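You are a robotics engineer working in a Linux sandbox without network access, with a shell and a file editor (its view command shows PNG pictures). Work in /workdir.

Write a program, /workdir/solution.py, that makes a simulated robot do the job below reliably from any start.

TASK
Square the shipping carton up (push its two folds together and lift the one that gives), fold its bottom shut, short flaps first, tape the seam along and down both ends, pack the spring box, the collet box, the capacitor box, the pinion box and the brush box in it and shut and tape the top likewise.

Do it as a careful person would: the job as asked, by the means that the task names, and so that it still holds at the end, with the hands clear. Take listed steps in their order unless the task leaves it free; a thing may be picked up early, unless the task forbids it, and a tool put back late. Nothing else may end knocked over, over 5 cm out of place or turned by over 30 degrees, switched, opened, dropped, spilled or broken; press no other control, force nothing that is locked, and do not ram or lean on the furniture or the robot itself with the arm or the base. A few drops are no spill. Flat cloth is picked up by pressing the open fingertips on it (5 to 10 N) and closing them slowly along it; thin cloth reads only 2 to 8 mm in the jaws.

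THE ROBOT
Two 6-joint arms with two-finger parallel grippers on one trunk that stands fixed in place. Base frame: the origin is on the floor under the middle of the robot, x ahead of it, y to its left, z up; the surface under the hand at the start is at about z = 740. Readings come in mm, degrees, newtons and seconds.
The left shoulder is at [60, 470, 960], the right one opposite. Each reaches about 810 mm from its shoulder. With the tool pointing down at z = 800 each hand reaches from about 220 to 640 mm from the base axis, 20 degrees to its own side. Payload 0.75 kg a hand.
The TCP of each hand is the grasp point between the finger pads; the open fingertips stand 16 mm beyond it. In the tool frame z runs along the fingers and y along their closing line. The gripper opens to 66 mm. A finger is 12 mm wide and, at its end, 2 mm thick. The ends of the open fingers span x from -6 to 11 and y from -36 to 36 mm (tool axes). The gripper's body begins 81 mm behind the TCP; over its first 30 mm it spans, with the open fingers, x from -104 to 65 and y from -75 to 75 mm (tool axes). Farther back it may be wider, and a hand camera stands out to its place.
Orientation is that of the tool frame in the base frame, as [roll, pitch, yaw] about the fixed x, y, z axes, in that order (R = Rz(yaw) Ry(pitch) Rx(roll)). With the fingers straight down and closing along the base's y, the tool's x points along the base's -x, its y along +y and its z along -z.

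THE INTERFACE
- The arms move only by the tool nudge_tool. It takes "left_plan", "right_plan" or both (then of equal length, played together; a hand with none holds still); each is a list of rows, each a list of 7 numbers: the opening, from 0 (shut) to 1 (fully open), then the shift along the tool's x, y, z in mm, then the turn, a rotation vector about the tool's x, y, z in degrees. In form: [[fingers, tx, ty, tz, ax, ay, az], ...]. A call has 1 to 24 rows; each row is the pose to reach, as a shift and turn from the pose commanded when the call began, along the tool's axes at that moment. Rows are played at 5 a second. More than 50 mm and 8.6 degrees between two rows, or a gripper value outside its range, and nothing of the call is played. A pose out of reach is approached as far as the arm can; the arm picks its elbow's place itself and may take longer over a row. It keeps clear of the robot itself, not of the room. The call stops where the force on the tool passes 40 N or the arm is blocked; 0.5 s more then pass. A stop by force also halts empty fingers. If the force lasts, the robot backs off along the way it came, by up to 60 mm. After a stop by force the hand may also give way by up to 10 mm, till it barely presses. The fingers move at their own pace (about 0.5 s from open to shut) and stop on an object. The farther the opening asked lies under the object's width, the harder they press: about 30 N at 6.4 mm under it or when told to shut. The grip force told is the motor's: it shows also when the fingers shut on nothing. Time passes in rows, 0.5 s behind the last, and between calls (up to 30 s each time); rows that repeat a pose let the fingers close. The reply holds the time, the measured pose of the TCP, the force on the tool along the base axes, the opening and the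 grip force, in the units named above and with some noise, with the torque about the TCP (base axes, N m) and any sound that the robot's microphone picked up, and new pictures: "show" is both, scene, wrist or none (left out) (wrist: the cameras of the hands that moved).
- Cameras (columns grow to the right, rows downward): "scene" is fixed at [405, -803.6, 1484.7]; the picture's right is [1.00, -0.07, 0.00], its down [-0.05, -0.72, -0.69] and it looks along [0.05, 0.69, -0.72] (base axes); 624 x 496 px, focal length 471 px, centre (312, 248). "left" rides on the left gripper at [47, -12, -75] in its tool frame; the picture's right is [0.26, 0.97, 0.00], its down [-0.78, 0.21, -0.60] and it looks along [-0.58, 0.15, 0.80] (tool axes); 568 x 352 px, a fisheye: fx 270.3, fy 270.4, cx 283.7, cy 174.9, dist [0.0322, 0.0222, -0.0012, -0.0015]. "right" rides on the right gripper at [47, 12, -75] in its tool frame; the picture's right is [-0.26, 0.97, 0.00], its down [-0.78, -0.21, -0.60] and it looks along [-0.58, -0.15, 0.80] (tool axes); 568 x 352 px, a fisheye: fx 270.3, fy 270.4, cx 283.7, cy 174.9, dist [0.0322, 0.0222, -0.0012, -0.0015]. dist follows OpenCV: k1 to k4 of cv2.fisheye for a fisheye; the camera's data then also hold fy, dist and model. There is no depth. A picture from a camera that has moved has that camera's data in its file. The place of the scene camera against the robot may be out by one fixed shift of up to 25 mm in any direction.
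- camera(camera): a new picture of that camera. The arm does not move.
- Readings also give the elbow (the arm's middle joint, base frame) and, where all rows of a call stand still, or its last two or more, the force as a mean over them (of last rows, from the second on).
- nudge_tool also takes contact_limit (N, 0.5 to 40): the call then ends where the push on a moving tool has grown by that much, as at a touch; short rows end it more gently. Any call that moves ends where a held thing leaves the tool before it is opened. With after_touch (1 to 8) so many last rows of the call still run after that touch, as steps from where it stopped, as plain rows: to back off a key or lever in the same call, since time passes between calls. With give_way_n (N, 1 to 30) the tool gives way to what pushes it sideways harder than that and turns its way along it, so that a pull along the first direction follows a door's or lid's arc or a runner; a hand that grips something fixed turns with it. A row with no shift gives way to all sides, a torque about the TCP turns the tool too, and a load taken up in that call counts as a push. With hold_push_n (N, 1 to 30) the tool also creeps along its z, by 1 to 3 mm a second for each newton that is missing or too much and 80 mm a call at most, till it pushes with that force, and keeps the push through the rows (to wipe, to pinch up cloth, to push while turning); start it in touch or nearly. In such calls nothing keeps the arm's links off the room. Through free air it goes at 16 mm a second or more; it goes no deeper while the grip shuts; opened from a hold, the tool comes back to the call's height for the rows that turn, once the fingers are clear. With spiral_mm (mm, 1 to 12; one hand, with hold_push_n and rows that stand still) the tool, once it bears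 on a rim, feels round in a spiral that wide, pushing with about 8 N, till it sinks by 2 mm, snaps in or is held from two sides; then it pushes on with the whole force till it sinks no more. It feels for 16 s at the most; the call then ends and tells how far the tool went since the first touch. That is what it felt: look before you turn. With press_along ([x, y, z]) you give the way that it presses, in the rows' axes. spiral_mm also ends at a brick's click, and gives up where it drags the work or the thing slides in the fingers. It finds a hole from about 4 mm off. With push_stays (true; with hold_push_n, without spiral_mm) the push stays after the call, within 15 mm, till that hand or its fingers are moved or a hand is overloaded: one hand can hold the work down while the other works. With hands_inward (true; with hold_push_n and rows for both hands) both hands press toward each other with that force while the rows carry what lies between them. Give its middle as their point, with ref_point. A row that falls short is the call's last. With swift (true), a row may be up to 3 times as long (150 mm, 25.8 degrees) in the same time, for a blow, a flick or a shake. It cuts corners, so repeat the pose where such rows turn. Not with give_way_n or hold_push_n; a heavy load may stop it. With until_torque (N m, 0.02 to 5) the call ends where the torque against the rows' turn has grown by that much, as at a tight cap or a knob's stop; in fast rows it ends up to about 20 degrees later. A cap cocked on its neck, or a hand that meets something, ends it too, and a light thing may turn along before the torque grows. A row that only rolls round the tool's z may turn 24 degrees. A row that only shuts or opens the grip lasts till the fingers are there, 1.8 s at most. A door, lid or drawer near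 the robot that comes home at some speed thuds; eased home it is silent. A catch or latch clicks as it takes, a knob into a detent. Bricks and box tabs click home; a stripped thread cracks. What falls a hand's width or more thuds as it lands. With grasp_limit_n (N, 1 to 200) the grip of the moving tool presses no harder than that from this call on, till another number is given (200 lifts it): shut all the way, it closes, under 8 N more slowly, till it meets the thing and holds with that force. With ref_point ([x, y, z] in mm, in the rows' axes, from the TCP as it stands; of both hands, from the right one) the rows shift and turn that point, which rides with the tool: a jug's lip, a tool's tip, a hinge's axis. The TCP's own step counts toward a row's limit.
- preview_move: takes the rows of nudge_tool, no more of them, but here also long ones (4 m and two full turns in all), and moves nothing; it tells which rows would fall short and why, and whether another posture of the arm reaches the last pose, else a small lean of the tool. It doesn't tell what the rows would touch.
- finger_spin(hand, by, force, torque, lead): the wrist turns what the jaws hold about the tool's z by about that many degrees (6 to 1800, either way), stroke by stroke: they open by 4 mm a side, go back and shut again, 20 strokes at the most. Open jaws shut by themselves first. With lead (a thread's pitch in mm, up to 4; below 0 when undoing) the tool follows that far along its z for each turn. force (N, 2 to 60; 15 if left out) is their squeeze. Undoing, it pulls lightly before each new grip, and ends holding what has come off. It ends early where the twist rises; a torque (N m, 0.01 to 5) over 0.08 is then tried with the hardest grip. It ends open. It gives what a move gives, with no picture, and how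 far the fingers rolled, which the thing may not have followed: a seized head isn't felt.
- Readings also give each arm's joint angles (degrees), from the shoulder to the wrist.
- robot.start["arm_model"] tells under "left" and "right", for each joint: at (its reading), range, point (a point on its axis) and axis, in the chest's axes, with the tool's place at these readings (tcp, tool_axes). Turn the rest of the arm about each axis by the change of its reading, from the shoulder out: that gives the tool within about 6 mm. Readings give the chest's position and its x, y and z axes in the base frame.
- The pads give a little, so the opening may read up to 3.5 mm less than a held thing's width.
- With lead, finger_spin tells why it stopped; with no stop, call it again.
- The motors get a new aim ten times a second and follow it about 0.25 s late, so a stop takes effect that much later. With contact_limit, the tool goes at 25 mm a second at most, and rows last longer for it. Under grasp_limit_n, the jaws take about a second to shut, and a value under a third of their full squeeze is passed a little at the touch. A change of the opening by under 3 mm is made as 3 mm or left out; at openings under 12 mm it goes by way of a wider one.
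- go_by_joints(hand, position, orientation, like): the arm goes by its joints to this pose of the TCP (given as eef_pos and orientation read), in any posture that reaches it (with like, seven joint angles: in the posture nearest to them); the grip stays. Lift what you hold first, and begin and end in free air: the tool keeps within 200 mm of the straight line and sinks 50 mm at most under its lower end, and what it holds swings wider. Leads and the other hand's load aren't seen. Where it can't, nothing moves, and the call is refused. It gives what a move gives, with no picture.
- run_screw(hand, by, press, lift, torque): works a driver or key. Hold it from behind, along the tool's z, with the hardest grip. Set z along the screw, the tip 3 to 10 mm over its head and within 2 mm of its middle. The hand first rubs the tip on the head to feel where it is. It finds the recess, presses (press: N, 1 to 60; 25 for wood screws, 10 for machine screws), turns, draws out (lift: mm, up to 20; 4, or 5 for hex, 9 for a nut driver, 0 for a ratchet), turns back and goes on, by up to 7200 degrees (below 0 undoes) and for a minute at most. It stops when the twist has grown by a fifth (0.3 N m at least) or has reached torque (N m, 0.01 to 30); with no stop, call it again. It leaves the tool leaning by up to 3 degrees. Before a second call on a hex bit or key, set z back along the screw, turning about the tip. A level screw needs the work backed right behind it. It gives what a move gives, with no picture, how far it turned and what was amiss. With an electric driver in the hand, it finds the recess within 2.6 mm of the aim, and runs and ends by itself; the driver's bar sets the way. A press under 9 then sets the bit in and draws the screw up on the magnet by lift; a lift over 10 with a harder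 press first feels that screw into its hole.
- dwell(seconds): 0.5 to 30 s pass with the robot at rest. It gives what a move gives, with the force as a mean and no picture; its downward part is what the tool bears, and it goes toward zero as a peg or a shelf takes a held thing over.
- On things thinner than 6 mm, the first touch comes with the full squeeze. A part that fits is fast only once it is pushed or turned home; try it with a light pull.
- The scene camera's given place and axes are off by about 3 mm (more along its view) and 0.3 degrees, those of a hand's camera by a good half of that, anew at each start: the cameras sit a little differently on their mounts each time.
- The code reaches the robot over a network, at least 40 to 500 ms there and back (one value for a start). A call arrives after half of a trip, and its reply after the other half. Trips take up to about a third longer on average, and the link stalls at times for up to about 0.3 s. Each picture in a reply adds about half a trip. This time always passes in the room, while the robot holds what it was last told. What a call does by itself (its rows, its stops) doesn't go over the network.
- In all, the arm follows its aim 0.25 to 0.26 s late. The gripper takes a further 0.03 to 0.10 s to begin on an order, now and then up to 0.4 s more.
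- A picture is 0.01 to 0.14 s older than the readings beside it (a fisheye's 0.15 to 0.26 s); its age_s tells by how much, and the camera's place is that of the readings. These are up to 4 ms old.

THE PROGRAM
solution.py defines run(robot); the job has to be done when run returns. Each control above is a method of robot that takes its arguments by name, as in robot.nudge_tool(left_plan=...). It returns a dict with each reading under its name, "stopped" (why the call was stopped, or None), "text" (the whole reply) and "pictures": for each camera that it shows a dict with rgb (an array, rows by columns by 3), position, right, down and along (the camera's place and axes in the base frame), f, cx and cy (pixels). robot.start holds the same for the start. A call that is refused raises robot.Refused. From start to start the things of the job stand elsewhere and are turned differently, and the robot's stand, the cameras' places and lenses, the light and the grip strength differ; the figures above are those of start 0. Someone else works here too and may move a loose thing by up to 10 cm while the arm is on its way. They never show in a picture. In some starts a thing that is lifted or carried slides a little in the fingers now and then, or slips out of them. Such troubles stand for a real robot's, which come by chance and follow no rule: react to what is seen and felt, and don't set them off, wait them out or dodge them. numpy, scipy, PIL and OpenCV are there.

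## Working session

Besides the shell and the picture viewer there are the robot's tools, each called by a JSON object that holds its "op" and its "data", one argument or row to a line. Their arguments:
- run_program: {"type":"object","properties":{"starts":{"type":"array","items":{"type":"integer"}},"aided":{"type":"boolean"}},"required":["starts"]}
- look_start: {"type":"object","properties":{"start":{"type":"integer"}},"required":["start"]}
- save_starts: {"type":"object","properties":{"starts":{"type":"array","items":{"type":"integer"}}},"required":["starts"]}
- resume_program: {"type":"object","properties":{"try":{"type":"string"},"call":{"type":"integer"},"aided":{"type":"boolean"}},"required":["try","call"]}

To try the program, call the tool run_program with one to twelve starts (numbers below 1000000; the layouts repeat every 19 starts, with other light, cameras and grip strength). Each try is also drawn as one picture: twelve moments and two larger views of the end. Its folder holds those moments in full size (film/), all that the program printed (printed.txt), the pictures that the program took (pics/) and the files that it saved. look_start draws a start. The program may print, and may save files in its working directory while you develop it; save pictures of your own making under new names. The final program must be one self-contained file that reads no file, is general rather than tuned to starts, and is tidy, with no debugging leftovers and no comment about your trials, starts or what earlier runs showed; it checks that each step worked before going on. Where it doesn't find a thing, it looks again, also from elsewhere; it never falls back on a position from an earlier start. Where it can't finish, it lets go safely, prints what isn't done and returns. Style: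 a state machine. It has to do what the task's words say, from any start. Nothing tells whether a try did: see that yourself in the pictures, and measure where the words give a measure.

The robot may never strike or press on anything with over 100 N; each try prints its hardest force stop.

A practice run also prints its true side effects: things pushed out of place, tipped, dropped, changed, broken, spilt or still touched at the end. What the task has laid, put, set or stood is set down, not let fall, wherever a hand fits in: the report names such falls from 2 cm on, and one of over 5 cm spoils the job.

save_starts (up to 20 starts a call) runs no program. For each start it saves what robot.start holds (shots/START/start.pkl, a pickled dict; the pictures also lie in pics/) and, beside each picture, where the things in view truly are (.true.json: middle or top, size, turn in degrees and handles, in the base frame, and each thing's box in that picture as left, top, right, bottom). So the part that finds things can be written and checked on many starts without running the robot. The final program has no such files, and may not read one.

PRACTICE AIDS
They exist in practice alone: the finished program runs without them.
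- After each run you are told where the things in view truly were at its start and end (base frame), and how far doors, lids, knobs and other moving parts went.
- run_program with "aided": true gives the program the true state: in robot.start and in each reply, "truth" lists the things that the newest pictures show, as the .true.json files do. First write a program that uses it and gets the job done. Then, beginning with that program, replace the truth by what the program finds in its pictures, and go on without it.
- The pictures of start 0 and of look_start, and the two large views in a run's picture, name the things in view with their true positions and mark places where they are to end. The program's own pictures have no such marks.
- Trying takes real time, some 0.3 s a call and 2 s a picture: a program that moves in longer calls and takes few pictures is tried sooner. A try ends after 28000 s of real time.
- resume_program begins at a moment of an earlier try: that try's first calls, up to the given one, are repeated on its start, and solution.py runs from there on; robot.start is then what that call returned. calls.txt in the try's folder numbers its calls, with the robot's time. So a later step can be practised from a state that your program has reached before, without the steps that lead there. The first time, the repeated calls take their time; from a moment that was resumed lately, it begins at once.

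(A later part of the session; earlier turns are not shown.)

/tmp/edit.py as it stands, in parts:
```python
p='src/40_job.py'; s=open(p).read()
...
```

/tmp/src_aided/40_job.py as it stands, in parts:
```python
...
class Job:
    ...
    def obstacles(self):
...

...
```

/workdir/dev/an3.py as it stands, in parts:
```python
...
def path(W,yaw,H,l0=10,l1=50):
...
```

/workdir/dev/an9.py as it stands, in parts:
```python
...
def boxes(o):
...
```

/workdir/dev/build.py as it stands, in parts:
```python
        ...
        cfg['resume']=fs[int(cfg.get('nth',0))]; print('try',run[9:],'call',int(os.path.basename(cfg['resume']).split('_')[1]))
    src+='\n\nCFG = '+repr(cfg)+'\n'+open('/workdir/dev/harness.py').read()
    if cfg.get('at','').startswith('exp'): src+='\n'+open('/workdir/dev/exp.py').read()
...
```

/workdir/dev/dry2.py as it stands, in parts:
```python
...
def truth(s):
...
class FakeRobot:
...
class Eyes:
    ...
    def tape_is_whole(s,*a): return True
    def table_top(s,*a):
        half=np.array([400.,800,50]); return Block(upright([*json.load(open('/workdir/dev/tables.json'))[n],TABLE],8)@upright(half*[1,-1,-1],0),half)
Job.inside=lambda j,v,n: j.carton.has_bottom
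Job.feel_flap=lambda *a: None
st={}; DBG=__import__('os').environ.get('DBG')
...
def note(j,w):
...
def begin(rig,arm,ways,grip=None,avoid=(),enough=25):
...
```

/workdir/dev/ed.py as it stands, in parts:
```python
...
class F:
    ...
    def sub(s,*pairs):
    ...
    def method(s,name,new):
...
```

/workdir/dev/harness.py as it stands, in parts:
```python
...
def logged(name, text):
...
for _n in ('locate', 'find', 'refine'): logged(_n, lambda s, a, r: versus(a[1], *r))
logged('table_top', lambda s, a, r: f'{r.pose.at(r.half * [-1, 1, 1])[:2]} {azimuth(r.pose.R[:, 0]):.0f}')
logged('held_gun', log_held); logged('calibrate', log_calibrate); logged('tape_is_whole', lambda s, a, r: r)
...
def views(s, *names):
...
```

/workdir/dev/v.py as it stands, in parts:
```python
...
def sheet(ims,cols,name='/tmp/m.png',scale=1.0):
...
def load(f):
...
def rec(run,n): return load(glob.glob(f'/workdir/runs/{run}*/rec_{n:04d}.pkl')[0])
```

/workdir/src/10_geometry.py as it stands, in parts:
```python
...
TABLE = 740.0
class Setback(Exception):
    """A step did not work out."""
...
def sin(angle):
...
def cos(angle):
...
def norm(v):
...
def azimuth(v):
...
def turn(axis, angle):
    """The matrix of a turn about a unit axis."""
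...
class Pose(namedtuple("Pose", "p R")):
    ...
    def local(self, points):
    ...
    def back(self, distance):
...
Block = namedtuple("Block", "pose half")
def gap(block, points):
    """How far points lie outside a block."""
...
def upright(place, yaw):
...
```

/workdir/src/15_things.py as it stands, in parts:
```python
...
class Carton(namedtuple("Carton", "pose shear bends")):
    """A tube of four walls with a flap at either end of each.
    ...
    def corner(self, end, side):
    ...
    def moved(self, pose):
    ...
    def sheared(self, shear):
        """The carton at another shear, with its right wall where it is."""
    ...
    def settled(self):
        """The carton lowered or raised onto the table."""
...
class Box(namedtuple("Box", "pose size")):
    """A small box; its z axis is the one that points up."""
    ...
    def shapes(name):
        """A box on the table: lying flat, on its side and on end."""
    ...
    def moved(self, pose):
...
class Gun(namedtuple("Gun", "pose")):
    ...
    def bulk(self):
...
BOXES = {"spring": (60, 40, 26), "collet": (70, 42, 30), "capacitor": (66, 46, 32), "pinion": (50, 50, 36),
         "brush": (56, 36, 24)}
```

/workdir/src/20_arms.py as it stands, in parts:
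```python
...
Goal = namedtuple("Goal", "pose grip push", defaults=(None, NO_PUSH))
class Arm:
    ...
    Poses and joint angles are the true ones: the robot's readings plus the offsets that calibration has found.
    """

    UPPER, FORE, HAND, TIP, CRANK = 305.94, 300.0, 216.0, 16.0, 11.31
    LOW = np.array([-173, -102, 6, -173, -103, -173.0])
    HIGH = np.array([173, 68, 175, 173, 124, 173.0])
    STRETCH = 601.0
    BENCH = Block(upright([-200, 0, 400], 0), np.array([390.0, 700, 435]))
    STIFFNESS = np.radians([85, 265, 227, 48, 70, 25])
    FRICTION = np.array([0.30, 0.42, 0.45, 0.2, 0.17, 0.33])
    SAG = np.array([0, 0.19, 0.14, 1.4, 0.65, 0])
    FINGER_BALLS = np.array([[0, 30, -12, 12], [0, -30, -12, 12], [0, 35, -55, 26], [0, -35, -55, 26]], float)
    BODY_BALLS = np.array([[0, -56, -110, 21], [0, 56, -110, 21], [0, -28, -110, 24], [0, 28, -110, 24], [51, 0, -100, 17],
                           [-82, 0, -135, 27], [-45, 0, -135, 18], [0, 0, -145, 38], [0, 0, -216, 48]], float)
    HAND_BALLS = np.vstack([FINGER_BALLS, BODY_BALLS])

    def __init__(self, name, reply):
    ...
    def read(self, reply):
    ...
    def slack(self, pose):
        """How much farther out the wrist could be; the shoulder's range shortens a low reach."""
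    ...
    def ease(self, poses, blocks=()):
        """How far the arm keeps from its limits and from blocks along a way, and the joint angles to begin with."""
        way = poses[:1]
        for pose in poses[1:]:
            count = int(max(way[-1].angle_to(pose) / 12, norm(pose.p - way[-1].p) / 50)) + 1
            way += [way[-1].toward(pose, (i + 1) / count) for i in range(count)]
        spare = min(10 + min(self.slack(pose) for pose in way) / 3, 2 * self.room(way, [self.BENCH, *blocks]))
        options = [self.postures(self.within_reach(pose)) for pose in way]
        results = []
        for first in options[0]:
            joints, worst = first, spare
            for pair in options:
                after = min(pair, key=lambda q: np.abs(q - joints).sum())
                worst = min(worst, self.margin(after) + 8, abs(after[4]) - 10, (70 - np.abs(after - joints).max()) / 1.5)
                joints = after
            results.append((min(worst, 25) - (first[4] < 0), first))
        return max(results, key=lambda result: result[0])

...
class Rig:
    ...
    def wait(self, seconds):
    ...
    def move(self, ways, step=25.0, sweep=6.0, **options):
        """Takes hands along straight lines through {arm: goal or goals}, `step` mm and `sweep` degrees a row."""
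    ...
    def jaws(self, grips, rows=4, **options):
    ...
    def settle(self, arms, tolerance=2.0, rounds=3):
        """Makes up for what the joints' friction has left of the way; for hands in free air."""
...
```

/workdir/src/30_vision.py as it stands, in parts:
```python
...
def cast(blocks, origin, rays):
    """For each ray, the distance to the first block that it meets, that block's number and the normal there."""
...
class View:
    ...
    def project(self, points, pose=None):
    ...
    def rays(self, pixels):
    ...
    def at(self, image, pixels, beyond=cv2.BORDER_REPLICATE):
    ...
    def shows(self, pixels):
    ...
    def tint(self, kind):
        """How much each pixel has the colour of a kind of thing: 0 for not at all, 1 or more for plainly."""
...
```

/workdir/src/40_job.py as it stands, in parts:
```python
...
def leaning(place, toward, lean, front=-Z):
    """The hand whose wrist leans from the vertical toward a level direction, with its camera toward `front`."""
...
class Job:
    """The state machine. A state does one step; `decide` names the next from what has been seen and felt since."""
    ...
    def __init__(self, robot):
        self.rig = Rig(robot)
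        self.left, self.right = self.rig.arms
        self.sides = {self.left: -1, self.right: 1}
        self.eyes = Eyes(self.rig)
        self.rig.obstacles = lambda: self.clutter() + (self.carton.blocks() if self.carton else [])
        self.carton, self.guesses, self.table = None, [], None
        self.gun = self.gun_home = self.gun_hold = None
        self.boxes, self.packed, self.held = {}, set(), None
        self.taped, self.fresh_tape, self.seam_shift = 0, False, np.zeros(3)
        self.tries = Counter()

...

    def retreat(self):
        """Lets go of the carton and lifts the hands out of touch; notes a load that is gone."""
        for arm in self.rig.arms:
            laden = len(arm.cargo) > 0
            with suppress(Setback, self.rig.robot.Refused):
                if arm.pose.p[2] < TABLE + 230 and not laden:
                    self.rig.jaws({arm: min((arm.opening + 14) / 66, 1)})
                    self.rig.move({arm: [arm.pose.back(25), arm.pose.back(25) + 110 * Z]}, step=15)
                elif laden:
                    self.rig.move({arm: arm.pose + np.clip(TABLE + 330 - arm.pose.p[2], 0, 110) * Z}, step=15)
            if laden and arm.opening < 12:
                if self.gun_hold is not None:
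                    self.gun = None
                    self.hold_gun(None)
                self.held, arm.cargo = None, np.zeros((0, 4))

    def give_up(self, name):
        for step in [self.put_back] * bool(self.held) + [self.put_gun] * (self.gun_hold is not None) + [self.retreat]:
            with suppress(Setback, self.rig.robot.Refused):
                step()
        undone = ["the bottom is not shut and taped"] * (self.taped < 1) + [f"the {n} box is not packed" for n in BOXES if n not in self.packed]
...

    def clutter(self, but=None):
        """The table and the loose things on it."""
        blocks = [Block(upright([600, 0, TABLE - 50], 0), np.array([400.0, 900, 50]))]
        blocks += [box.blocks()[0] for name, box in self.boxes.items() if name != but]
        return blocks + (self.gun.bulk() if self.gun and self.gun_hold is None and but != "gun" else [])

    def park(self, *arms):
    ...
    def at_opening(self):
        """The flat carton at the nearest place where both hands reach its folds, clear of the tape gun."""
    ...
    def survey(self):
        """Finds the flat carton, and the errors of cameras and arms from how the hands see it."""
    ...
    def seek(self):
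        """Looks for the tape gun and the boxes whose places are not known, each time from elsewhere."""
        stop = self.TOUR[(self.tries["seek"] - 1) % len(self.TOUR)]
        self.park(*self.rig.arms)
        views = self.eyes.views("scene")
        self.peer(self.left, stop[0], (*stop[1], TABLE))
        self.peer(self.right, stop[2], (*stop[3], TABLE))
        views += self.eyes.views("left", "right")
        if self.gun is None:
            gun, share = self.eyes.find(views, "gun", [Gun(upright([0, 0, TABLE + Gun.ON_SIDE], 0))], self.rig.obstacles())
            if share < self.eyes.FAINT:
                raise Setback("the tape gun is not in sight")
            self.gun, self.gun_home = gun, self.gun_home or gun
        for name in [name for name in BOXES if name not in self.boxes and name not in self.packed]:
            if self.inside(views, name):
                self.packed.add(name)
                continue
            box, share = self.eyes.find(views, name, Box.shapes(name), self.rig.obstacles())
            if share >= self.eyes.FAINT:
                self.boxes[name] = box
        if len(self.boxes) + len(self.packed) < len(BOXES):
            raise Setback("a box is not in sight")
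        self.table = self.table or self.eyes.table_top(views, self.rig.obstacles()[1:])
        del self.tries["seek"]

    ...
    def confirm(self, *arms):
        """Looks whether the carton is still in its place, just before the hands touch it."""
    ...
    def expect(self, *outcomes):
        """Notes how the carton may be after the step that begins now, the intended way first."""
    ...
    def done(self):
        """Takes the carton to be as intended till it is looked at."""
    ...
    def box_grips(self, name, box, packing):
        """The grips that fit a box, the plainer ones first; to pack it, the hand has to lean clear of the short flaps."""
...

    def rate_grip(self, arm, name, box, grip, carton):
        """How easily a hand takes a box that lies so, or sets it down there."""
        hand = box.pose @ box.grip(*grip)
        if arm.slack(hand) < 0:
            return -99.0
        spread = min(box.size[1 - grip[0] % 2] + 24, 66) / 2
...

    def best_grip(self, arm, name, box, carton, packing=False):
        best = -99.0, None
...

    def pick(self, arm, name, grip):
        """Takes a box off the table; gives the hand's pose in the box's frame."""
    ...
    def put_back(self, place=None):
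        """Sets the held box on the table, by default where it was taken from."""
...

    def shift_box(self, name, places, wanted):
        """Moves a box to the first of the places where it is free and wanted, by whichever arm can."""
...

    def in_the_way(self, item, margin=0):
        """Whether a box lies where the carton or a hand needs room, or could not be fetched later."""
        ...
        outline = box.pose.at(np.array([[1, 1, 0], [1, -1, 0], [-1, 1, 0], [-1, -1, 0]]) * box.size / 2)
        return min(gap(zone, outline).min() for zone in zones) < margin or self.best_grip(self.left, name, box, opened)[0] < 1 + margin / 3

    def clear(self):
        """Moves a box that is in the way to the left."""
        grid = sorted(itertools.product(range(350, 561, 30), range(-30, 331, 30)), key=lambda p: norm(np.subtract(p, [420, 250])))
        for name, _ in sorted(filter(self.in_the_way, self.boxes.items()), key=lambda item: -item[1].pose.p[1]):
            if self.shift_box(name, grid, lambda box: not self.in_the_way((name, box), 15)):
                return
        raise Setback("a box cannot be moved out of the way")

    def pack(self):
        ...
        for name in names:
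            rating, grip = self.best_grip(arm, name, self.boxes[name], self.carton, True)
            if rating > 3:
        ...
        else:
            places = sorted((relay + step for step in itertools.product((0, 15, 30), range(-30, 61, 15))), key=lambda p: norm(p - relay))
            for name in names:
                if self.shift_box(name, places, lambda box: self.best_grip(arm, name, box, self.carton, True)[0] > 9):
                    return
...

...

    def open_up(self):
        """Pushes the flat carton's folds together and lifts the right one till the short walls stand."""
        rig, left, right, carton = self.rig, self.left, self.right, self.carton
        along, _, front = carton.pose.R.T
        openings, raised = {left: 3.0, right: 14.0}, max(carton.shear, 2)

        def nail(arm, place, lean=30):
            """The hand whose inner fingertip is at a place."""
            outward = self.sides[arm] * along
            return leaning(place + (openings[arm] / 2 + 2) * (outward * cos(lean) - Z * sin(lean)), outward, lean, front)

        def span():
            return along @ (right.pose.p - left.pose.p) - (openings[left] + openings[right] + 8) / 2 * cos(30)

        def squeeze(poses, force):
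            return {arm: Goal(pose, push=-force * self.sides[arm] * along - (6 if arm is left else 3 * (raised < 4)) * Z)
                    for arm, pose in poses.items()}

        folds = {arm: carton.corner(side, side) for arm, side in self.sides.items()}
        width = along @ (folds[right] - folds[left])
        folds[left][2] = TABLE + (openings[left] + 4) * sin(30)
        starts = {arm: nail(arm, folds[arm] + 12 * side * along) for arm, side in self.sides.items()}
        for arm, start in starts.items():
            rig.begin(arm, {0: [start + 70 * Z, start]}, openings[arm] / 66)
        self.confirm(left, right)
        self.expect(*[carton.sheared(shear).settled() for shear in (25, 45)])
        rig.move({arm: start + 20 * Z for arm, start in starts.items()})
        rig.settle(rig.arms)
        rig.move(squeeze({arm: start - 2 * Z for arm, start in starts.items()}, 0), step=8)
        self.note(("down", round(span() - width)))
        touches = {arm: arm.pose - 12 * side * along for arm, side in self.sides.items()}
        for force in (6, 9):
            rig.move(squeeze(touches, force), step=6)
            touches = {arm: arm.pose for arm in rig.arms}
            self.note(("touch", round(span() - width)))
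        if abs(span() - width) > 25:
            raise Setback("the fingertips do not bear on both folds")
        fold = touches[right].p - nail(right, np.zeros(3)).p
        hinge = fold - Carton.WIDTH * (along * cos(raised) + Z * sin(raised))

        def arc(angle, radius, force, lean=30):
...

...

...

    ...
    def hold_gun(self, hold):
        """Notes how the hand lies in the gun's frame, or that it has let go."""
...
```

{"op": "resume_program", "data": {
  "try": "runs/087_start5",
  "call": 114,
  "aided": true
}}

```text
start 5: the program crashed; ended at 288 s after 0 calls; force stops 0; side effects: none; picture: runs/088_start5/film.png
truly, at the start (base frame, mm): shipping carton middle [411.0, -121.0, 742.0], turned -48.0 degrees; spring box middle [374.0, 194.0, 753.0], turned 61.0 degrees; shipping carton inside top [380.0, -150.0, 818.0], turned -48.0 degrees; collet box middle [292.0, 251.0, 755.0], turned -73.0 degrees; capacitor box middle [305.0, 105.0, 756.0], turned 89.0 degrees; pinion box middle [607.0, 109.0, 758.0], turned -51.0 degrees; brush box middle [522.0, 89.0, 752.0], turned -60.0 degrees; shipping carton left bottom flap middle [326.0, -151.0, 748.0], turned to 0.0 degrees (shut 90.0, open 0.0); shipping carton left wall middle [387.0, -95.0, 748.0], turned to 2.0 degrees (shut 90.0, open 0.0); shipping carton front bottom flap middle [347.0, -179.0, 742.0], turned to 0.0 degrees (shut 90.0, open 0.0); shipping carton left top flap middle [448.0, -40.0, 748.0], turned to 0.0 degrees (shut 90.0, open 0.0); shipping carton front top flap middle [474.0, -63.0, 742.0], turned to 0.0 degrees (shut 90.0, open 0.0); shipping carton back bottom flap middle [448.0, -290.0, 751.0], turned to 0.0 degrees (shut 90.0, open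 0.0); shipping carton back wall middle [512.0, -232.0, 751.0], turned to 178.0 degrees (shut 90.0, open 0.0); shipping carton right bottom flap middle [475.0, -313.0, 744.0], turned to -0.0 degrees (shut 90.0, open 0.0); shipping carton back top flap middle [576.0, -174.0, 751.0], turned to 0.0 degrees (shut 90.0, open 0.0)
truly, at the end (base frame, mm): shipping carton middle [442.0, -3.0, 742.0], turned -78.0 degrees; spring box middle [374.0, 194.0, 753.0], turned 61.0 degrees; shipping carton inside top [401.0, -11.0, 818.0], turned -78.0 degrees; collet box middle [292.0, 251.0, 755.0], turned -73.0 degrees; capacitor box middle [400.0, 279.0, 756.0], turned 1.0 degrees; pinion box middle [607.0, 109.0, 758.0], turned -51.0 degrees; brush box middle [487.0, 248.0, 752.0], turned -180.0 degrees; shipping carton left wall middle [435.0, 32.0, 748.0], turned to 2.0 degrees (shut 90.0, open 0.0); shipping carton left bottom flap middle [355.0, 15.0, 748.0], turned to 0.0 degrees (shut 90.0, open 0.0); shipping carton back bottom flap middle [388.0, -167.0, 751.0], turned to 0.0 degrees (shut 90.0, open 0.0); shipping carton left top flap middle [516.0, 48.0, 748.0], turned to 0.0 degrees (shut 90.0, open 0.0); shipping carton right bottom flap middle [399.0, -200.0, 744.0], turned to 0.0 degrees (shut 90.0, open 0.0); shipping carton front bottom flap middle [358.0, -20.0, 742.0], turned to 0.1 degrees (shut 90.0, open 0.0); shipping carton front top flap middle [527.0, 15.0, 742.0], turned to 0.1 degrees (shut 90.0, open 0.0); shipping carton back wall middle [472.0, -150.0, 751.0], turned to 178.0 degrees (shut 90.0, open 0.0); shipping carton right wall middle [479.0, -184.0, 744.0], turned to 2.0 degrees (shut 90.0, open 0.0)
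truly, parts that move: shipping carton left bottom flap turns from 90 (shut) to 0 (open) degrees: 0 at the start, 0 to 0 on the way, 0 at the end; shipping carton left wall turns from 90 (shut) to 0 (open) degrees: 2 at the start, 2 to 2 on the way, 2 at the end; shipping carton front bottom flap turns from 90 (shut) to 0 (open) degrees: 0 at the start, 0 to 0.1 on the way, 0.1 at the end; shipping carton left top flap turns from 90 (shut) to 0 (open) degrees: 0 at the start, 0 to 0 on the way, 0 at the end; shipping carton front top flap turns from 90 (shut) to 0 (open) degrees: 0 at the start, 0 to 0.1 on the way, 0.1 at the end; shipping carton back bottom flap turns from 90 (shut) to 0 (open) degrees: 0 at the start, 0 to 0 on the way, 0 at the end; shipping carton back wall turns from 90 (shut) to 0 (open) degrees: 178 at the start, 178 to 178 on the way, 178 at the end; shipping carton right bottom flap turns from 90 (shut) to 0 (open) degrees: -0 at the start, -0 to -0 on the way, 0 at the end
Traceback (most recent call last):
  File "solution.py", line 2082, in run
    fresh = Job(robot); job.__dict__ = {**fresh.__dict__, **job.__dict__}; job.eyes.__dict__ = {**fresh.eyes.__dict__, **job.eyes.__dict__}
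  File "solution.py", line 1075, in __init__
    self.eyes = Eyes(self.rig)
                ~~~~^^^^^^^^^^
  File "solution.py", line 889, in __init__
    self.scene_place = np.array(rig.robot.start["pictures"]["scene"]["position"], float)
                                ~~~~~~~~~~~~~~~~~~~~~~~~~~~^^^^^^^^^
KeyError: 'scene'
```

```bash
cd /workdir; cat > /tmp/e.py <<'E'
import sys,json; sys.path.insert(0,'/workdir/dev')
from ed import F
F('/workdir/dev/harness.py').sub("fresh = Job(robot);","fresh = Job(types.SimpleNamespace(start={**robot.start, 'pictures': {'scene': {'position': [0, 0, 0]}}}));")
E
python /tmp/e.py; python dev/build.py dev resume=087_start5:open_up stop=inspect snap=left,right
```

```text
try runs/087_start5 call 114
```

{"op": "resume_program", "data": {
  "try": "runs/087_start5",
  "call": 114,
  "aided": true
}}

```text
start 5: the program ran to its end; ended at 338 s after 29 calls; force stops 0; side effects: none; picture: runs/089_start5/film.png
truly, at the start (base frame, mm): shipping carton middle [411.0, -121.0, 742.0], turned -48.0 degrees; spring box middle [374.0, 194.0, 753.0], turned 61.0 degrees; shipping carton inside top [380.0, -150.0, 818.0], turned -48.0 degrees; collet box middle [292.0, 251.0, 755.0], turned -73.0 degrees; capacitor box middle [305.0, 105.0, 756.0], turned 89.0 degrees; pinion box middle [607.0, 109.0, 758.0], turned -51.0 degrees; brush box middle [522.0, 89.0, 752.0], turned -60.0 degrees; shipping carton left bottom flap middle [326.0, -151.0, 748.0], turned to 0.0 degrees (shut 90.0, open 0.0); shipping carton left wall middle [387.0, -95.0, 748.0], turned to 2.0 degrees (shut 90.0, open 0.0); shipping carton front bottom flap middle [347.0, -179.0, 742.0], turned to 0.0 degrees (shut 90.0, open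 0.0); shipping carton left top flap middle [448.0, -40.0, 748.0], turned to 0.0 degrees (shut 90.0, open 0.0); shipping carton front top flap middle [474.0, -63.0, 742.0], turned to 0.0 degrees (shut 90.0, open 0.0); shipping carton back bottom flap middle [448.0, -290.0, 751.0], turned to 0.0 degrees (shut 90.0, open 0.0); shipping carton back wall middle [512.0, -232.0, 751.0], turned to 178.0 degrees (shut 90.0, open 0.0); shipping carton right bottom flap middle [475.0, -313.0, 744.0], turned to -0.0 degrees (shut 90.0, open 0.0); shipping carton back top flap middle [576.0, -174.0, 751.0], turned to 0.0 degrees (shut 90.0, open 0.0)
truly, at the end (base frame, mm): shipping carton middle [448.0, 4.0, 742.0], turned -77.0 degrees; spring box middle [374.0, 194.0, 753.0], turned 61.0 degrees; shipping carton inside top [407.0, -5.0, 818.0], turned -77.0 degrees; collet box middle [292.0, 251.0, 755.0], turned -73.0 degrees; capacitor box middle [400.0, 279.0, 756.0], turned 1.0 degrees; pinion box middle [607.0, 109.0, 758.0], turned -51.0 degrees; brush box middle [487.0, 248.0, 752.0], turned -180.0 degrees; shipping carton left wall middle [437.0, 51.0, 786.0], turned to 32.4 degrees (shut 90.0, open 0.0); shipping carton left bottom flap middle [357.0, 33.0, 786.0], turned to 0.0 degrees (shut 90.0, open 0.0); shipping carton left top flap middle [518.0, 69.0, 786.0], turned to 0.0 degrees (shut 90.0, open 0.0); shipping carton right wall middle [487.0, -166.0, 782.0], turned to 32.4 degrees (shut 90.0, open 0.0); shipping carton back wall middle [476.0, -119.0, 826.0], turned to 147.6 degrees (shut 90.0, open 0.0); shipping carton right bottom flap middle [406.0, -184.0, 782.0], turned to 0.0 degrees (shut 90.0, open 0.0); shipping carton front bottom flap middle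 [364.0, -15.0, 742.0], turned to 0.4 degrees (shut 90.0, open 0.0); shipping carton right top flap middle [567.0, -147.0, 782.0], turned to -0.0 degrees (shut 90.0, open 0.0); shipping carton back bottom flap middle [392.0, -138.0, 826.0], turned to 0.0 degrees (shut 90.0, open 0.0)
truly, parts that move: shipping carton left bottom flap turns from 90 (shut) to 0 (open) degrees: 0 at the start, 0 to 0 on the way, 0 at the end; shipping carton left wall turns from 90 (shut) to 0 (open) degrees: 2 at the start, 2 to 80 on the way, 32.4 at the end; shipping carton front bottom flap turns from 90 (shut) to 0 (open) degrees: 0 at the start, 0 to 0.4 on the way, 0.4 at the end; shipping carton left top flap turns from 90 (shut) to 0 (open) degrees: 0 at the start, 0 to 0 on the way, 0 at the end; shipping carton front top flap turns from 90 (shut) to 0 (open) degrees: 0 at the start, 0 to 0.1 on the way, 0.1 at the end; shipping carton back bottom flap turns from 90 (shut) to 0 (open) degrees: 0 at the start, 0 to 0 on the way, 0 at the end; shipping carton back wall turns from 90 (shut) to 0 (open) degrees: 178 at the start, 100 to 178 on the way, 147.6 at the end; shipping carton right bottom flap turns from 90 (shut) to 0 (open) degrees: -0 at the start, -0 to -0 on the way, 0 at the end
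== #114 t=287 r=0 open_up
   locate 0.94 d[ 0 -1  0] y-1 w0 b0/0/0/-0  C[458 -83 746] y-78 t0 w2 b0/0/0/0 
#123 ('down', 20) l[-3  0  0]o2 r[1 5 4]o14 C[458 -83 746] y-78 t0 w2 b0/0/0/0
#126 ('touch', -4) l[2 4 0]o2 r[0 3 0]o13 C[458 -77 746] y-78 t0 w2 b0/0/0/0
#129 ('touch', -4) l[0 0 0]o2 r[1 0 0]o13 
#132 ('pushed', -20) l[ 0 -2  0]o1 r[-7 11 -2]o16 C[459 -78 754] y-78 t0 w8 b0/0/0/0
#135 45 l[ 0  0 -1]o1 r[ 0 -4 -2]o15 C[459 -62 789] y-77 t0 w37 b0/0/0/0
#138 88 l[ 1  1 -1]o1 r[ 23 -19  29]o13 C[456 -16 818] y-75 t0 w80 b0/0/0/0
end r=41 cpu=1
```

```bash
cd /workdir; ls runs/089_start5/snap*; python dev/mont.py /tmp/m.png 3 0.9 $(ls runs/089_start5/snap_*right.png) 
```

```text
runs/089_start5/snap_0123_left.png
runs/089_start5/snap_0124_right.png
runs/089_start5/snap_0126_left.png
runs/089_start5/snap_0127_right.png
runs/089_start5/snap_0129_left.png
runs/089_start5/snap_0130_right.png
runs/089_start5/snap_0132_left.png
runs/089_start5/snap_0133_right.png
runs/089_start5/snap_0135_left.png
runs/089_start5/snap_0136_right.png
runs/089_start5/snap_0138_left.png
runs/089_start5/snap_0139_right.png
```

View /tmp/m.png

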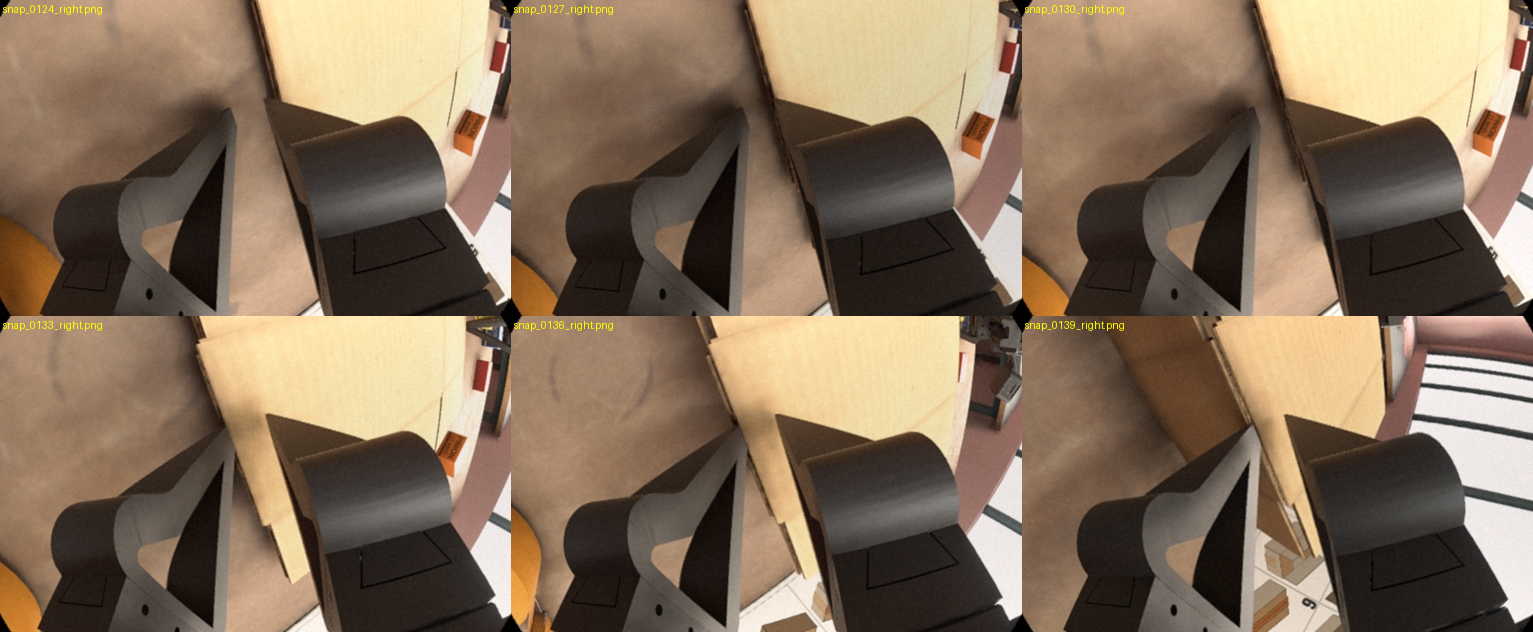

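```bash
cd /workdir
cat > /tmp/e.py <<'E'
import sys,json; sys.path.insert(0,'/workdir/dev')
from ed import F
f=F('40')
f.method('open_up','''
    def open_up(self):
        """Pushes the flat carton's folds together and lifts the right one, between the fingertips, till the short walls stand."""
        rig, left, right, carton = self.rig, self.left, self.right, self.carton
        along, _, front = carton.pose.R.T
        again, raised = self.tries["open_up"] - 1, max(carton.shear, 2)
        openings = {left: 3.0, right: 14.0 - 3 * (again % 2)}

        def nail(arm, place):
            """The hand whose inner fingertip is at a place."""
            outward = self.sides[arm] * along
            return leaning(place + (openings[arm] / 2 + 2) * (outward * cos(30) - Z * sin(30)), outward, 30, front)

        def squeeze(poses, force, weight):
            return {arm: Goal(pose, push=-force * self.sides[arm] * along - weight * (arm is left or raised < 4) * Z)
                    for arm, pose in poses.items()}

        def span():
            return along @ (right.pose.p - left.pose.p)

        folds = {arm: carton.corner(side, side) for arm, side in self.sides.items()}
        folds[left][2] = TABLE + (openings[left] + 4) * sin(30)
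        starts = {arm: nail(arm, folds[arm] + 12 * side * along) for arm, side in self.sides.items()}
        for arm, start in starts.items():
            rig.begin(arm, {0: [start + 70 * Z, start]}, openings[arm] / 66)
        self.confirm(left, right)
        self.expect(*[carton.sheared(shear).settled() for shear in (38, 20)])
        rig.move({arm: start + 20 * Z for arm, start in starts.items()})
        rig.settle(rig.arms)
        rig.move(squeeze(starts, 0, 8), step=8)
        self.note(("down", round(span())))
        level, shut = right.pose.p[2] - starts[right].p[2], span() - 24
        touches = {arm: arm.pose - 12 * side * along for arm, side in self.sides.items()}
        for force in (6, 9):
            rig.move(squeeze(touches, force, 4), step=6)
            touches = {arm: arm.pose for arm in rig.arms}
            self.note(("touch", round(span() - shut)))
        hinge = touches[left].p + (Carton.LENGTH + 3) * along
        hinge += front * (front @ (touches[right].p - hinge)) + (TABLE + Carton.BOARD + level - hinge[2]) * Z

        def cage(angle, force, lean=30, opening=24, weight=0):
            fold = hinge + Carton.WIDTH * (along * cos(angle) + Z * sin(angle))
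            place = fold + (Carton.BOARD - opening / 2 * sin(lean)) * Z - 0.3 * opening * along
            return Goal(leaning(place, along, lean, front), opening / 66, -force * along - weight * Z)

        def stop(force):
            return Goal(touches[left], push=0.8 * force * along - 6 * Z)

        if span() < shut - 30:
            raise Setback("the fingertips do not bear on both folds")
        hardest, low = 19 + 2 * again, max(raised, 11)
        rig.move({left: [stop(12), stop(hardest)], right: [cage(low, force, 30, openings[right]) for force in (12, hardest)]}, step=6)
        self.note(("pushed", round(span() - shut)))
        rig.move({left: [stop(14), stop(9), stop(5)], right: [cage(20, 14, 30, 16), cage(30, 9, 30, 20), cage(45, 4, 35)]}, step=8)
        self.note(("45", round(span() - shut)))
        if span() > shut - 38:
            rig.move({left: stop(6), right: [cage(20, 6), cage(5, 4)]}, step=10)
            raise Setback("the folds do not give")
        rig.move({left: stop(3), right: [cage(angle, 3, lean, weight=2) for angle, lean in ((62, 40), (78, 45), (95, 45))]}, step=10)
        self.note("95")
        rig.wait(10)
        rig.move({left: stop(1), right: [cage(78, 0, 45), cage(62, 0, 40), cage(40, 0, 40).pose + 14 * Z + 10 * along]}, step=10)
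        self.note("let go")
        rig.move({left: [touches[left] - 15 * along + 5 * Z, touches[left] - 25 * along + 90 * Z],
                  right: [right.target + 35 * along + 20 * Z, right.target + 35 * along + 70 * Z]}, step=20)
        self.done()
''')
f.method('retreat','''
    def retreat(self):
        """Stops pushing, lets go of the carton and lifts the hands out of touch; notes a load that is gone."""
        rig = self.rig
        laden = [arm for arm in rig.arms if len(arm.cargo)]
        low = [arm for arm in rig.arms if arm.pose.p[2] < TABLE + 230 and arm not in laden]
        if low:
            with suppress(Setback, rig.robot.Refused):
                rig.move({arm: arm.pose for arm in low})
                rig.jaws({arm: min((arm.opening + 14) / 66, 1) for arm in low})
                rig.move({arm: [arm.pose.back(30), arm.pose.back(30) + 110 * Z] for arm in low}, step=15)
        for arm in laden:
            with suppress(Setback, rig.robot.Refused):
                rig.move({arm: arm.pose + np.clip(TABLE + 330 - arm.pose.p[2], 0, 110) * Z}, step=15)
            if arm.opening < 12:
                if self.gun_hold is not None:
                    self.gun = None
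                    self.hold_gun(None)
                self.held, arm.cargo = None, np.zeros((0, 4))
''')
E
python /tmp/e.py; sed -i 's/^Job.feel_flap=lambda \*a: None/Job.feel_flap=lambda *a: None/' dev/dry2.py; STOP=place timeout 550 python dev/dry2.py 0,12,4,7,3,13 2>&1 | cut -c1-200
```

```text
start 0
survey        llim=0 lq5=11 [] 0s
seek           [] 0s
clear         lz=-26 [('picked', 'capacitor', (0, 0, 0)), ('down', 'capacitor')] 0s
clear         lz=-29 [('picked', 'spring', (2, 35, -12)), ('down', 'spring')] 0s
clear         lz=-30 [('picked', 'brush', (0, -24, 0)), ('down', 'brush')] 1s
slide          [[(10, -1)]] 0s
slide          [[(20, -1), (10, -1)]] 0s
open_up        [('down', 405), ('touch', 0)] 0s
start 12
survey        lq5=11 rflips=2 [] 0s
seek           [] 0s
clear         lz=-29 [('picked', 'spring', (0, 0, 0)), ('down', 'spring')] 0s
clear         llim=3 lz=-30 [('picked', 'brush', (2, 35, -12)), ('down', 'brush')] 0s
clear: a box cannot be moved out of the way
clear          [] 0s
clear: a box cannot be moved out of the way
clear          [] 0s
clear: a box cannot be moved out of the way
clear          [] 0s
clear: a box cannot be moved out of the way
clear          [] 0s
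clear: a box cannot be moved out of the way
clear          [] 0s
clear: a box cannot be moved out of the way
clear          [] 0s
clear: a box cannot be moved out of the way
clear          [] 0s
clear: a box cannot be moved out of the way
clear          [] 0s
clear: a box cannot be moved out of the way
clear          [] 1s
clear: a box cannot be moved out of the way
clear          [] 0s
clear: a box cannot be moved out of the way
clear          [] 0s
clear: a box cannot be moved out of the way
Giving up at 'clear': the bottom is not shut and taped; the spring box is not packed; the collet box is not packed; the capacitor box is not packed; the pinion box is not packed; the brush box is not 
clear          [] 0s
start 4
survey        lq5=14 [] 0s
seek           [] 0s
clear         llim=4 lz=-29 [('picked', 'spring', (2, 24, -12)), ('down', 'spring')] 0s
clear         lz=-27 [('picked', 'collet', (0, 0, 0)), ('down', 'collet')] 0s
clear         lz=-26 [('picked', 'capacitor', (0, 0, 0)), ('down', 'capacitor')] 0s
clear         lz=-24 [('picked', 'pinion', (0, 0, 0)), ('down', 'pinion')] 0s
slide          [[(10, -1)]] 0s
open_up        [('down', 405), ('touch', 0)] 0s
start 7
survey        llim=1 [] 0s
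seek           [] 0s
clear         lz=-26 [('picked', 'capacitor', (0, 12, 0)), ('down', 'capacitor')] 0s
clear         lz=-27 [('picked', 'collet', (0, 0, 0)), ('down', 'collet')] 0s
clear         lease=9 llean=7 llim=1 lz=-30 [('picked', 'brush', (3, -35, 12)), ('down', 'brush')] 0s
slide          [[(10, -1)]] 0s
clear         lz=-24 [('picked', 'pinion', (0, 0, 0)), ('down', 'pinion')] 0s
slide          [[(20, -1), (10, -1)]] 0s
open_up        [('down', 405), ('touch', 0)] 0s
start 3
survey        rflips=2 [] 0s
seek           [] 0s
clear         lz=-24 [('picked', 'pinion', (0, 0, 0)), ('down', 'pinion')] 0s
clear         llean=4 lz=-26 [('picked', 'capacitor', (0, -24, 0)), ('down', 'capacitor')] 0s
open_up        [('down', 405), ('touch', 0)] 0s
start 13
survey         [] 0s
seek           [] 0s
clear         lz=-30 [('picked', 'brush', (0, 0, 0)), ('down', 'brush')] 0s
clear         lz=-26 [('picked', 'capacitor', (0, 0, 0)), ('down', 'capacitor')] 0s
clear         lz=-29 [('picked', 'spring', (0, 0, 0)), ('down', 'spring')] 0s
slide          [[(10, -1)]] 0s
open_up        [('down', 405), ('touch', 0)] 0s
```

```bash
cd /workdir; sed -i 's/if span() > shut - 38:/if span() > shut - 44:/' src/40_job.py; cat > /tmp/a.py <<'E'
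import sys; sys.argv=['x']; __name__='m'
exec(open('/workdir/dev/dry2.py').read())
n='12'; T=truth(12); job=Job(FakeRobot(12)); job.tries['survey']=1; job.survey(); job.seek()
print(job.carton.pose.p,job.carton.yaw,job.at_opening().pose.p,job.gun.pose.p,{k:(b.pose.p[:2],job.in_the_way((k,b))) for k,b in job.boxes.items()})
b=job.boxes['collet']; job.boxes={}
for x in range(620,270,-20):
    row=''
    for y in range(260,-100,-20):
        if gap(job.table,np.array([x,y,TABLE-50]))>-42: row+=' .'; continue
        row+=' '+str(min(9,sum(not job.in_the_way(('collet',b.moved(upright([x,y,755],a))),15) for a in range(0,180,20))))
    print(x,row)
E
timeout 550 python /tmp/a.py
```

```text
[ 459. -342.  747.] -82.0 [ 459. -185.  747.] [ 676. -638.  769.] {'spring': (array([457.,  69.]), np.True_), 'collet': (array([375., 127.]), False), 'capacitor': (array([316.,  30.]), False), 'pinion': (array([400., -22.]), np.True_), 'brush': (array([567., -12.]), np.True_)}
620  . . . 8 8 8 6 6 6 5 5 2 1 0 0 0 0 0
600  . . . . 8 8 8 7 7 6 3 2 0 0 0 0 0 0
580  . . . . 9 9 8 8 7 5 2 1 0 0 0 0 0 0
560  . . . . 9 9 9 9 8 4 1 0 0 0 0 0 0 0
540  . . . . 9 9 9 9 9 9 0 0 0 0 0 0 0 0
520  . . . . 9 9 9 9 7 3 0 0 0 0 0 0 0 0
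500  . . . . 9 9 9 5 3 0 0 0 0 0 0 0 0 0
480  . . . . 9 9 7 2 1 0 0 0 0 0 0 0 0 0
460  . . . . . 9 6 2 0 0 0 0 0 0 0 0 0 0
440  . . . . . 9 5 0 0 0 0 0 0 0 0 0 0 0
420  . . . . . 9 9 0 0 0 0 0 0 0 0 0 0 0
400  . . . . . 9 9 0 0 0 0 0 0 0 0 0 0 0
380  . . . . . 9 9 2 0 0 0 0 0 0 0 0 0 0
360  . . . . . 9 9 5 2 1 0 0 0 0 0 0 0 0
340  . . . . . 9 9 9 5 2 1 0 0 0 0 0 0 0
320  . . . . . . 9 9 9 9 9 1 . . . . . .
300  . . . . . . . . . . . . . . . . . .
280  . . . . . . . . . . . . . . . . . .
```

```bash
cd /workdir; cat > /tmp/e.py <<'E'
import sys,json; sys.path.insert(0,'/workdir/dev')
from ed import F
f=F('30')
f.method('table_top','''
    def free_places(self, views, covers):
        """Places for a box: well inside the table's front and left edges, and clear of what is neither table nor known."""
        grid = np.mgrid[150:680:5, -450:600:5, TABLE:TABLE + 1].transpose(3, 1, 2, 0)[0]
        points, covers = grid.reshape(-1, 3), [Block(block.pose, block.half + 6) for block in covers]
        votes, steps, options = np.full(len(points), -0.05), np.arange(-800, 900, 5), []
        for view in views:
            pixels = view.project(points)
            bare = cast(covers, view.pose.p, view.rays(pixels))[0] > 1e5
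            votes += (view.at(view.tint("table"), pixels) - 0.5) * view.shows(pixels) * bare
        for yaw in range(-24, 25, 2):
            outward = (points @ turn(Z, yaw))[:, :2] * [-1, 1]
            totals = np.histogram2d(*outward.T, steps, weights=votes * (points[:, 0] < 600))[0].cumsum(0).cumsum(1)
            corner = steps[1:][list(np.unravel_index(totals.argmax(), totals.shape))]
            options.append((totals.max(), (corner - outward).min(1).reshape(grid.shape[:2])))
        depth = max(options, key=lambda option: option[0])[1]
        unknown = ndimage.binary_opening((votes.reshape(depth.shape) < -0.25) & (depth > 15), np.ones((5, 5)))
        free = (depth > 42) & ~ndimage.binary_dilation(unknown, np.hypot(*np.mgrid[-70:71:5, -70:71:5]) <= 70)
        return grid[::3, ::3][free[::3, ::3] & (grid[::3, ::3, 0] < 600)]
''')
f=F('40')
f.sub("self.carton, self.guesses, self.table = None, [], None","self.carton, self.guesses, self.places = None, [], []",
"        self.table = self.table or self.eyes.table_top(views, self.rig.obstacles()[1:])\n",
"        if len(self.places) < 100:\n            self.places = self.eyes.free_places(views, self.rig.obstacles()[1:])\n")
f.method('rate_grip','''
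    def rate_grip(self, arm, box, grip, blocks):
        """How easily a hand takes a box that lies so among blocks, or sets it down there."""
        hand = box.pose @ box.grip(*grip)
        if arm.slack(hand) < 0:
            return -99.0
        spread = min(box.size[1 - grip[0] % 2] + 24, 66) / 2
        fingers = hand.at([[x * (6 + 0.4 * back), y * (spread + 3 + 0.3 * back), -back]
                           for x in (-1, 0, 1) for y in (-1, 1) for back in (0, 15, 30, 60)])
        room = 3 * min(gap(block, fingers).min() for block in blocks)
        return room if room < 0 else min(room, arm.ease([hand + 70 * Z, hand], blocks + [self.TABLE_TOP])[0], 12)
''').method('best_grip','''
    def best_grip(self, arm, name, box, packing=False, blocks=None):
        best, blocks = (-99.0, None), blocks or self.clutter(but=name) + self.carton.blocks()
        for grip in self.box_grips(name, box, packing):
            best = max(best, (self.rate_grip(arm, box, grip, blocks), grip), key=lambda pair: pair[0])
            if best[0] >= 12:
                break
        return best
''').method('shift_box','''
    def shift_box(self, name, wish, radius, wanted):
        """Moves a box, by whichever arm can, to the free place nearest to a wished one where it is wanted."""
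        box, blocks = self.boxes[name], self.clutter(but=name) + self.carton.blocks()
        places = [np.r_[place[:2], box.pose.p[2]] for place in self.places if norm(place[:2] - wish) < radius]
        places = [place for place in places if min(gap(block, place) for block in blocks) > norm(box.size[:2]) / 2 + 12]
        places.sort(key=lambda place: norm(place[:2] - wish))
        for arm in self.rig.arms:
            rating, grip = self.best_grip(arm, name, box)
            for place, yaw in itertools.product(places if rating > 0 else [], range(0, 360, 20)):
                moved = box.moved(upright(place, yaw))
                if self.rate_grip(arm, moved, grip[:2], blocks) > 6 and wanted(moved):
                    self.park(self.rig.arms[arm is self.left])
                    self.pick(arm, name, grip)
                    self.put_back(moved)
                    return True
        return False
''').method('clear','''
    def clear(self):
        """Moves a box that is in the way to the left."""
        for name, _ in sorted(filter(self.in_the_way, self.boxes.items()), key=lambda item: -item[1].pose.p[1]):
            if self.shift_box(name, [420, 260], 330, lambda box: not self.in_the_way((name, box), 15)):
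                return
        raise Setback("a box cannot be moved out of the way")
''').method('clutter','''
    def clutter(self, but=None):
        """The loose things on the table."""
        blocks = [box.blocks()[0] for name, box in self.boxes.items() if name != but]
        return blocks + (self.gun.bulk() if self.gun and self.gun_hold is None and but != "gun" else [])
''')
f.sub("self.rig.obstacles()[1:]","self.rig.obstacles()",
"self.best_grip(self.left, name, box, opened)[0] < 1 + margin / 3","\\\n            self.best_grip(self.left, name, box, blocks=opened.blocks())[0] < 1 + margin / 3",
"< margin or \\","< margin or \\",
"self.best_grip(arm, name, self.boxes[name], self.carton, True)","self.best_grip(arm, name, self.boxes[name], True)",
"""            places = sorted((relay + step for step in itertools.product((0, 15, 30), range(-30, 61, 15))), key=lambda p: norm(p - relay))
""","",
"self.shift_box(name, places, lambda box: self.best_grip(arm, name, box, self.carton, True)[0] > 9)","self.shift_box(name, relay, 70, lambda box: self.best_grip(arm, name, box, True)[0] > 9)",
"blocks + [self.TABLE_TOP]","blocks")
F('20').sub("""    STIFFNESS =""","""    TABLE_TOP = Block(upright([600, 0, TABLE - 50], 0), np.array([400.0, 900, 50]))
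    STIFFNESS =""","[self.BENCH, *blocks]","[self.BENCH, self.TABLE_TOP, *blocks]")
F('/workdir/dev/dry2.py').sub("""    def table_top(s,*a):
        half=np.array([400.,800,50]); return Block(upright([*json.load(open('/workdir/dev/tables.json'))[n],TABLE],8)@upright(half*[1,-1,-1],0),half)""",
"""    def free_places(s,*a):
        F=upright([*json.load(open('/workdir/dev/tables.json'))[n],TABLE],8); P=np.array(list(itertools.product(range(150,600,15),range(-450,600,15),[TABLE]))); L=F.local(P)
        return P[(L[:,0]>42)&(L[:,1]<-42)&(L[:,0]<335)]""")
F('/workdir/dev/harness.py').sub("""logged('table_top', lambda s, a, r: f'{r.pose.at(r.half * [-1, 1, 1])[:2]} {azimuth(r.pose.R[:, 0]):.0f}')""","""logged('free_places', lambda s, a, r: f'{len(r)} {r.min(0)[:2]} {r.max(0)[:2]}')""")
E
python /tmp/e.py; grep -n "clutter()\[" src/40_job.py; grep -n "obstacles()" src/*.py
cat > /tmp/a.py <<'E'
exec(open('/workdir/dev/v.py').read())
ims=[]
for r in [rec('087_start0',43),rec('087_start12',40),rec('087_start5',41),rec('086_start18',43)]:
    cov=r.carton.blocks()+[Box.shapes(n)[0].moved(upright(r.truth[n+' box']['centre']+r.gauge,r.truth[n+' box']['yaw'])).blocks()[0] for n in BOXES]
    P=r.E.free_places(r.views,cov); print(len(P),P.min(0),P.max(0))
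    for v in r.views[:2]:
        im=np.ascontiguousarray(v.rgb[:,:,::-1]).copy()
        for p in v.project(P): cv2.circle(im,p.astype(int),1,(0,255,0),-1)
        ims.append(im)
sheet(ims,4,scale=0.65)
E
python /tmp/a.py
```

```text
src/20_arms.py:312:        blocks = self.obstacles()
src/40_job.py:197:            gun, share = self.eyes.find(views, "gun", [Gun(upright([0, 0, TABLE + Gun.ON_SIDE], 0))], self.rig.obstacles())
src/40_job.py:205:            box, share = self.eyes.find(views, name, Box.shapes(name), self.rig.obstacles())
src/40_job.py:211:            self.places = self.eyes.free_places(views, self.rig.obstacles())
src/40_job.py:293:        box, share = self.eyes.locate(self.eyes.views(arm.name), name, known, rig.obstacles(), 42)
src/40_job.py:329:        found, share = self.eyes.locate(self.eyes.views(arm.name), name, box, self.rig.obstacles(), 42)
942 [ 255. -450.  740.] [585. 255. 740.]
725 [ 300. -450.  740.] [585. 195. 740.]
911 [ 255. -450.  740.] [585. 345. 740.]
733 [ 285. -345.  740.] [585. 450. 740.]
```

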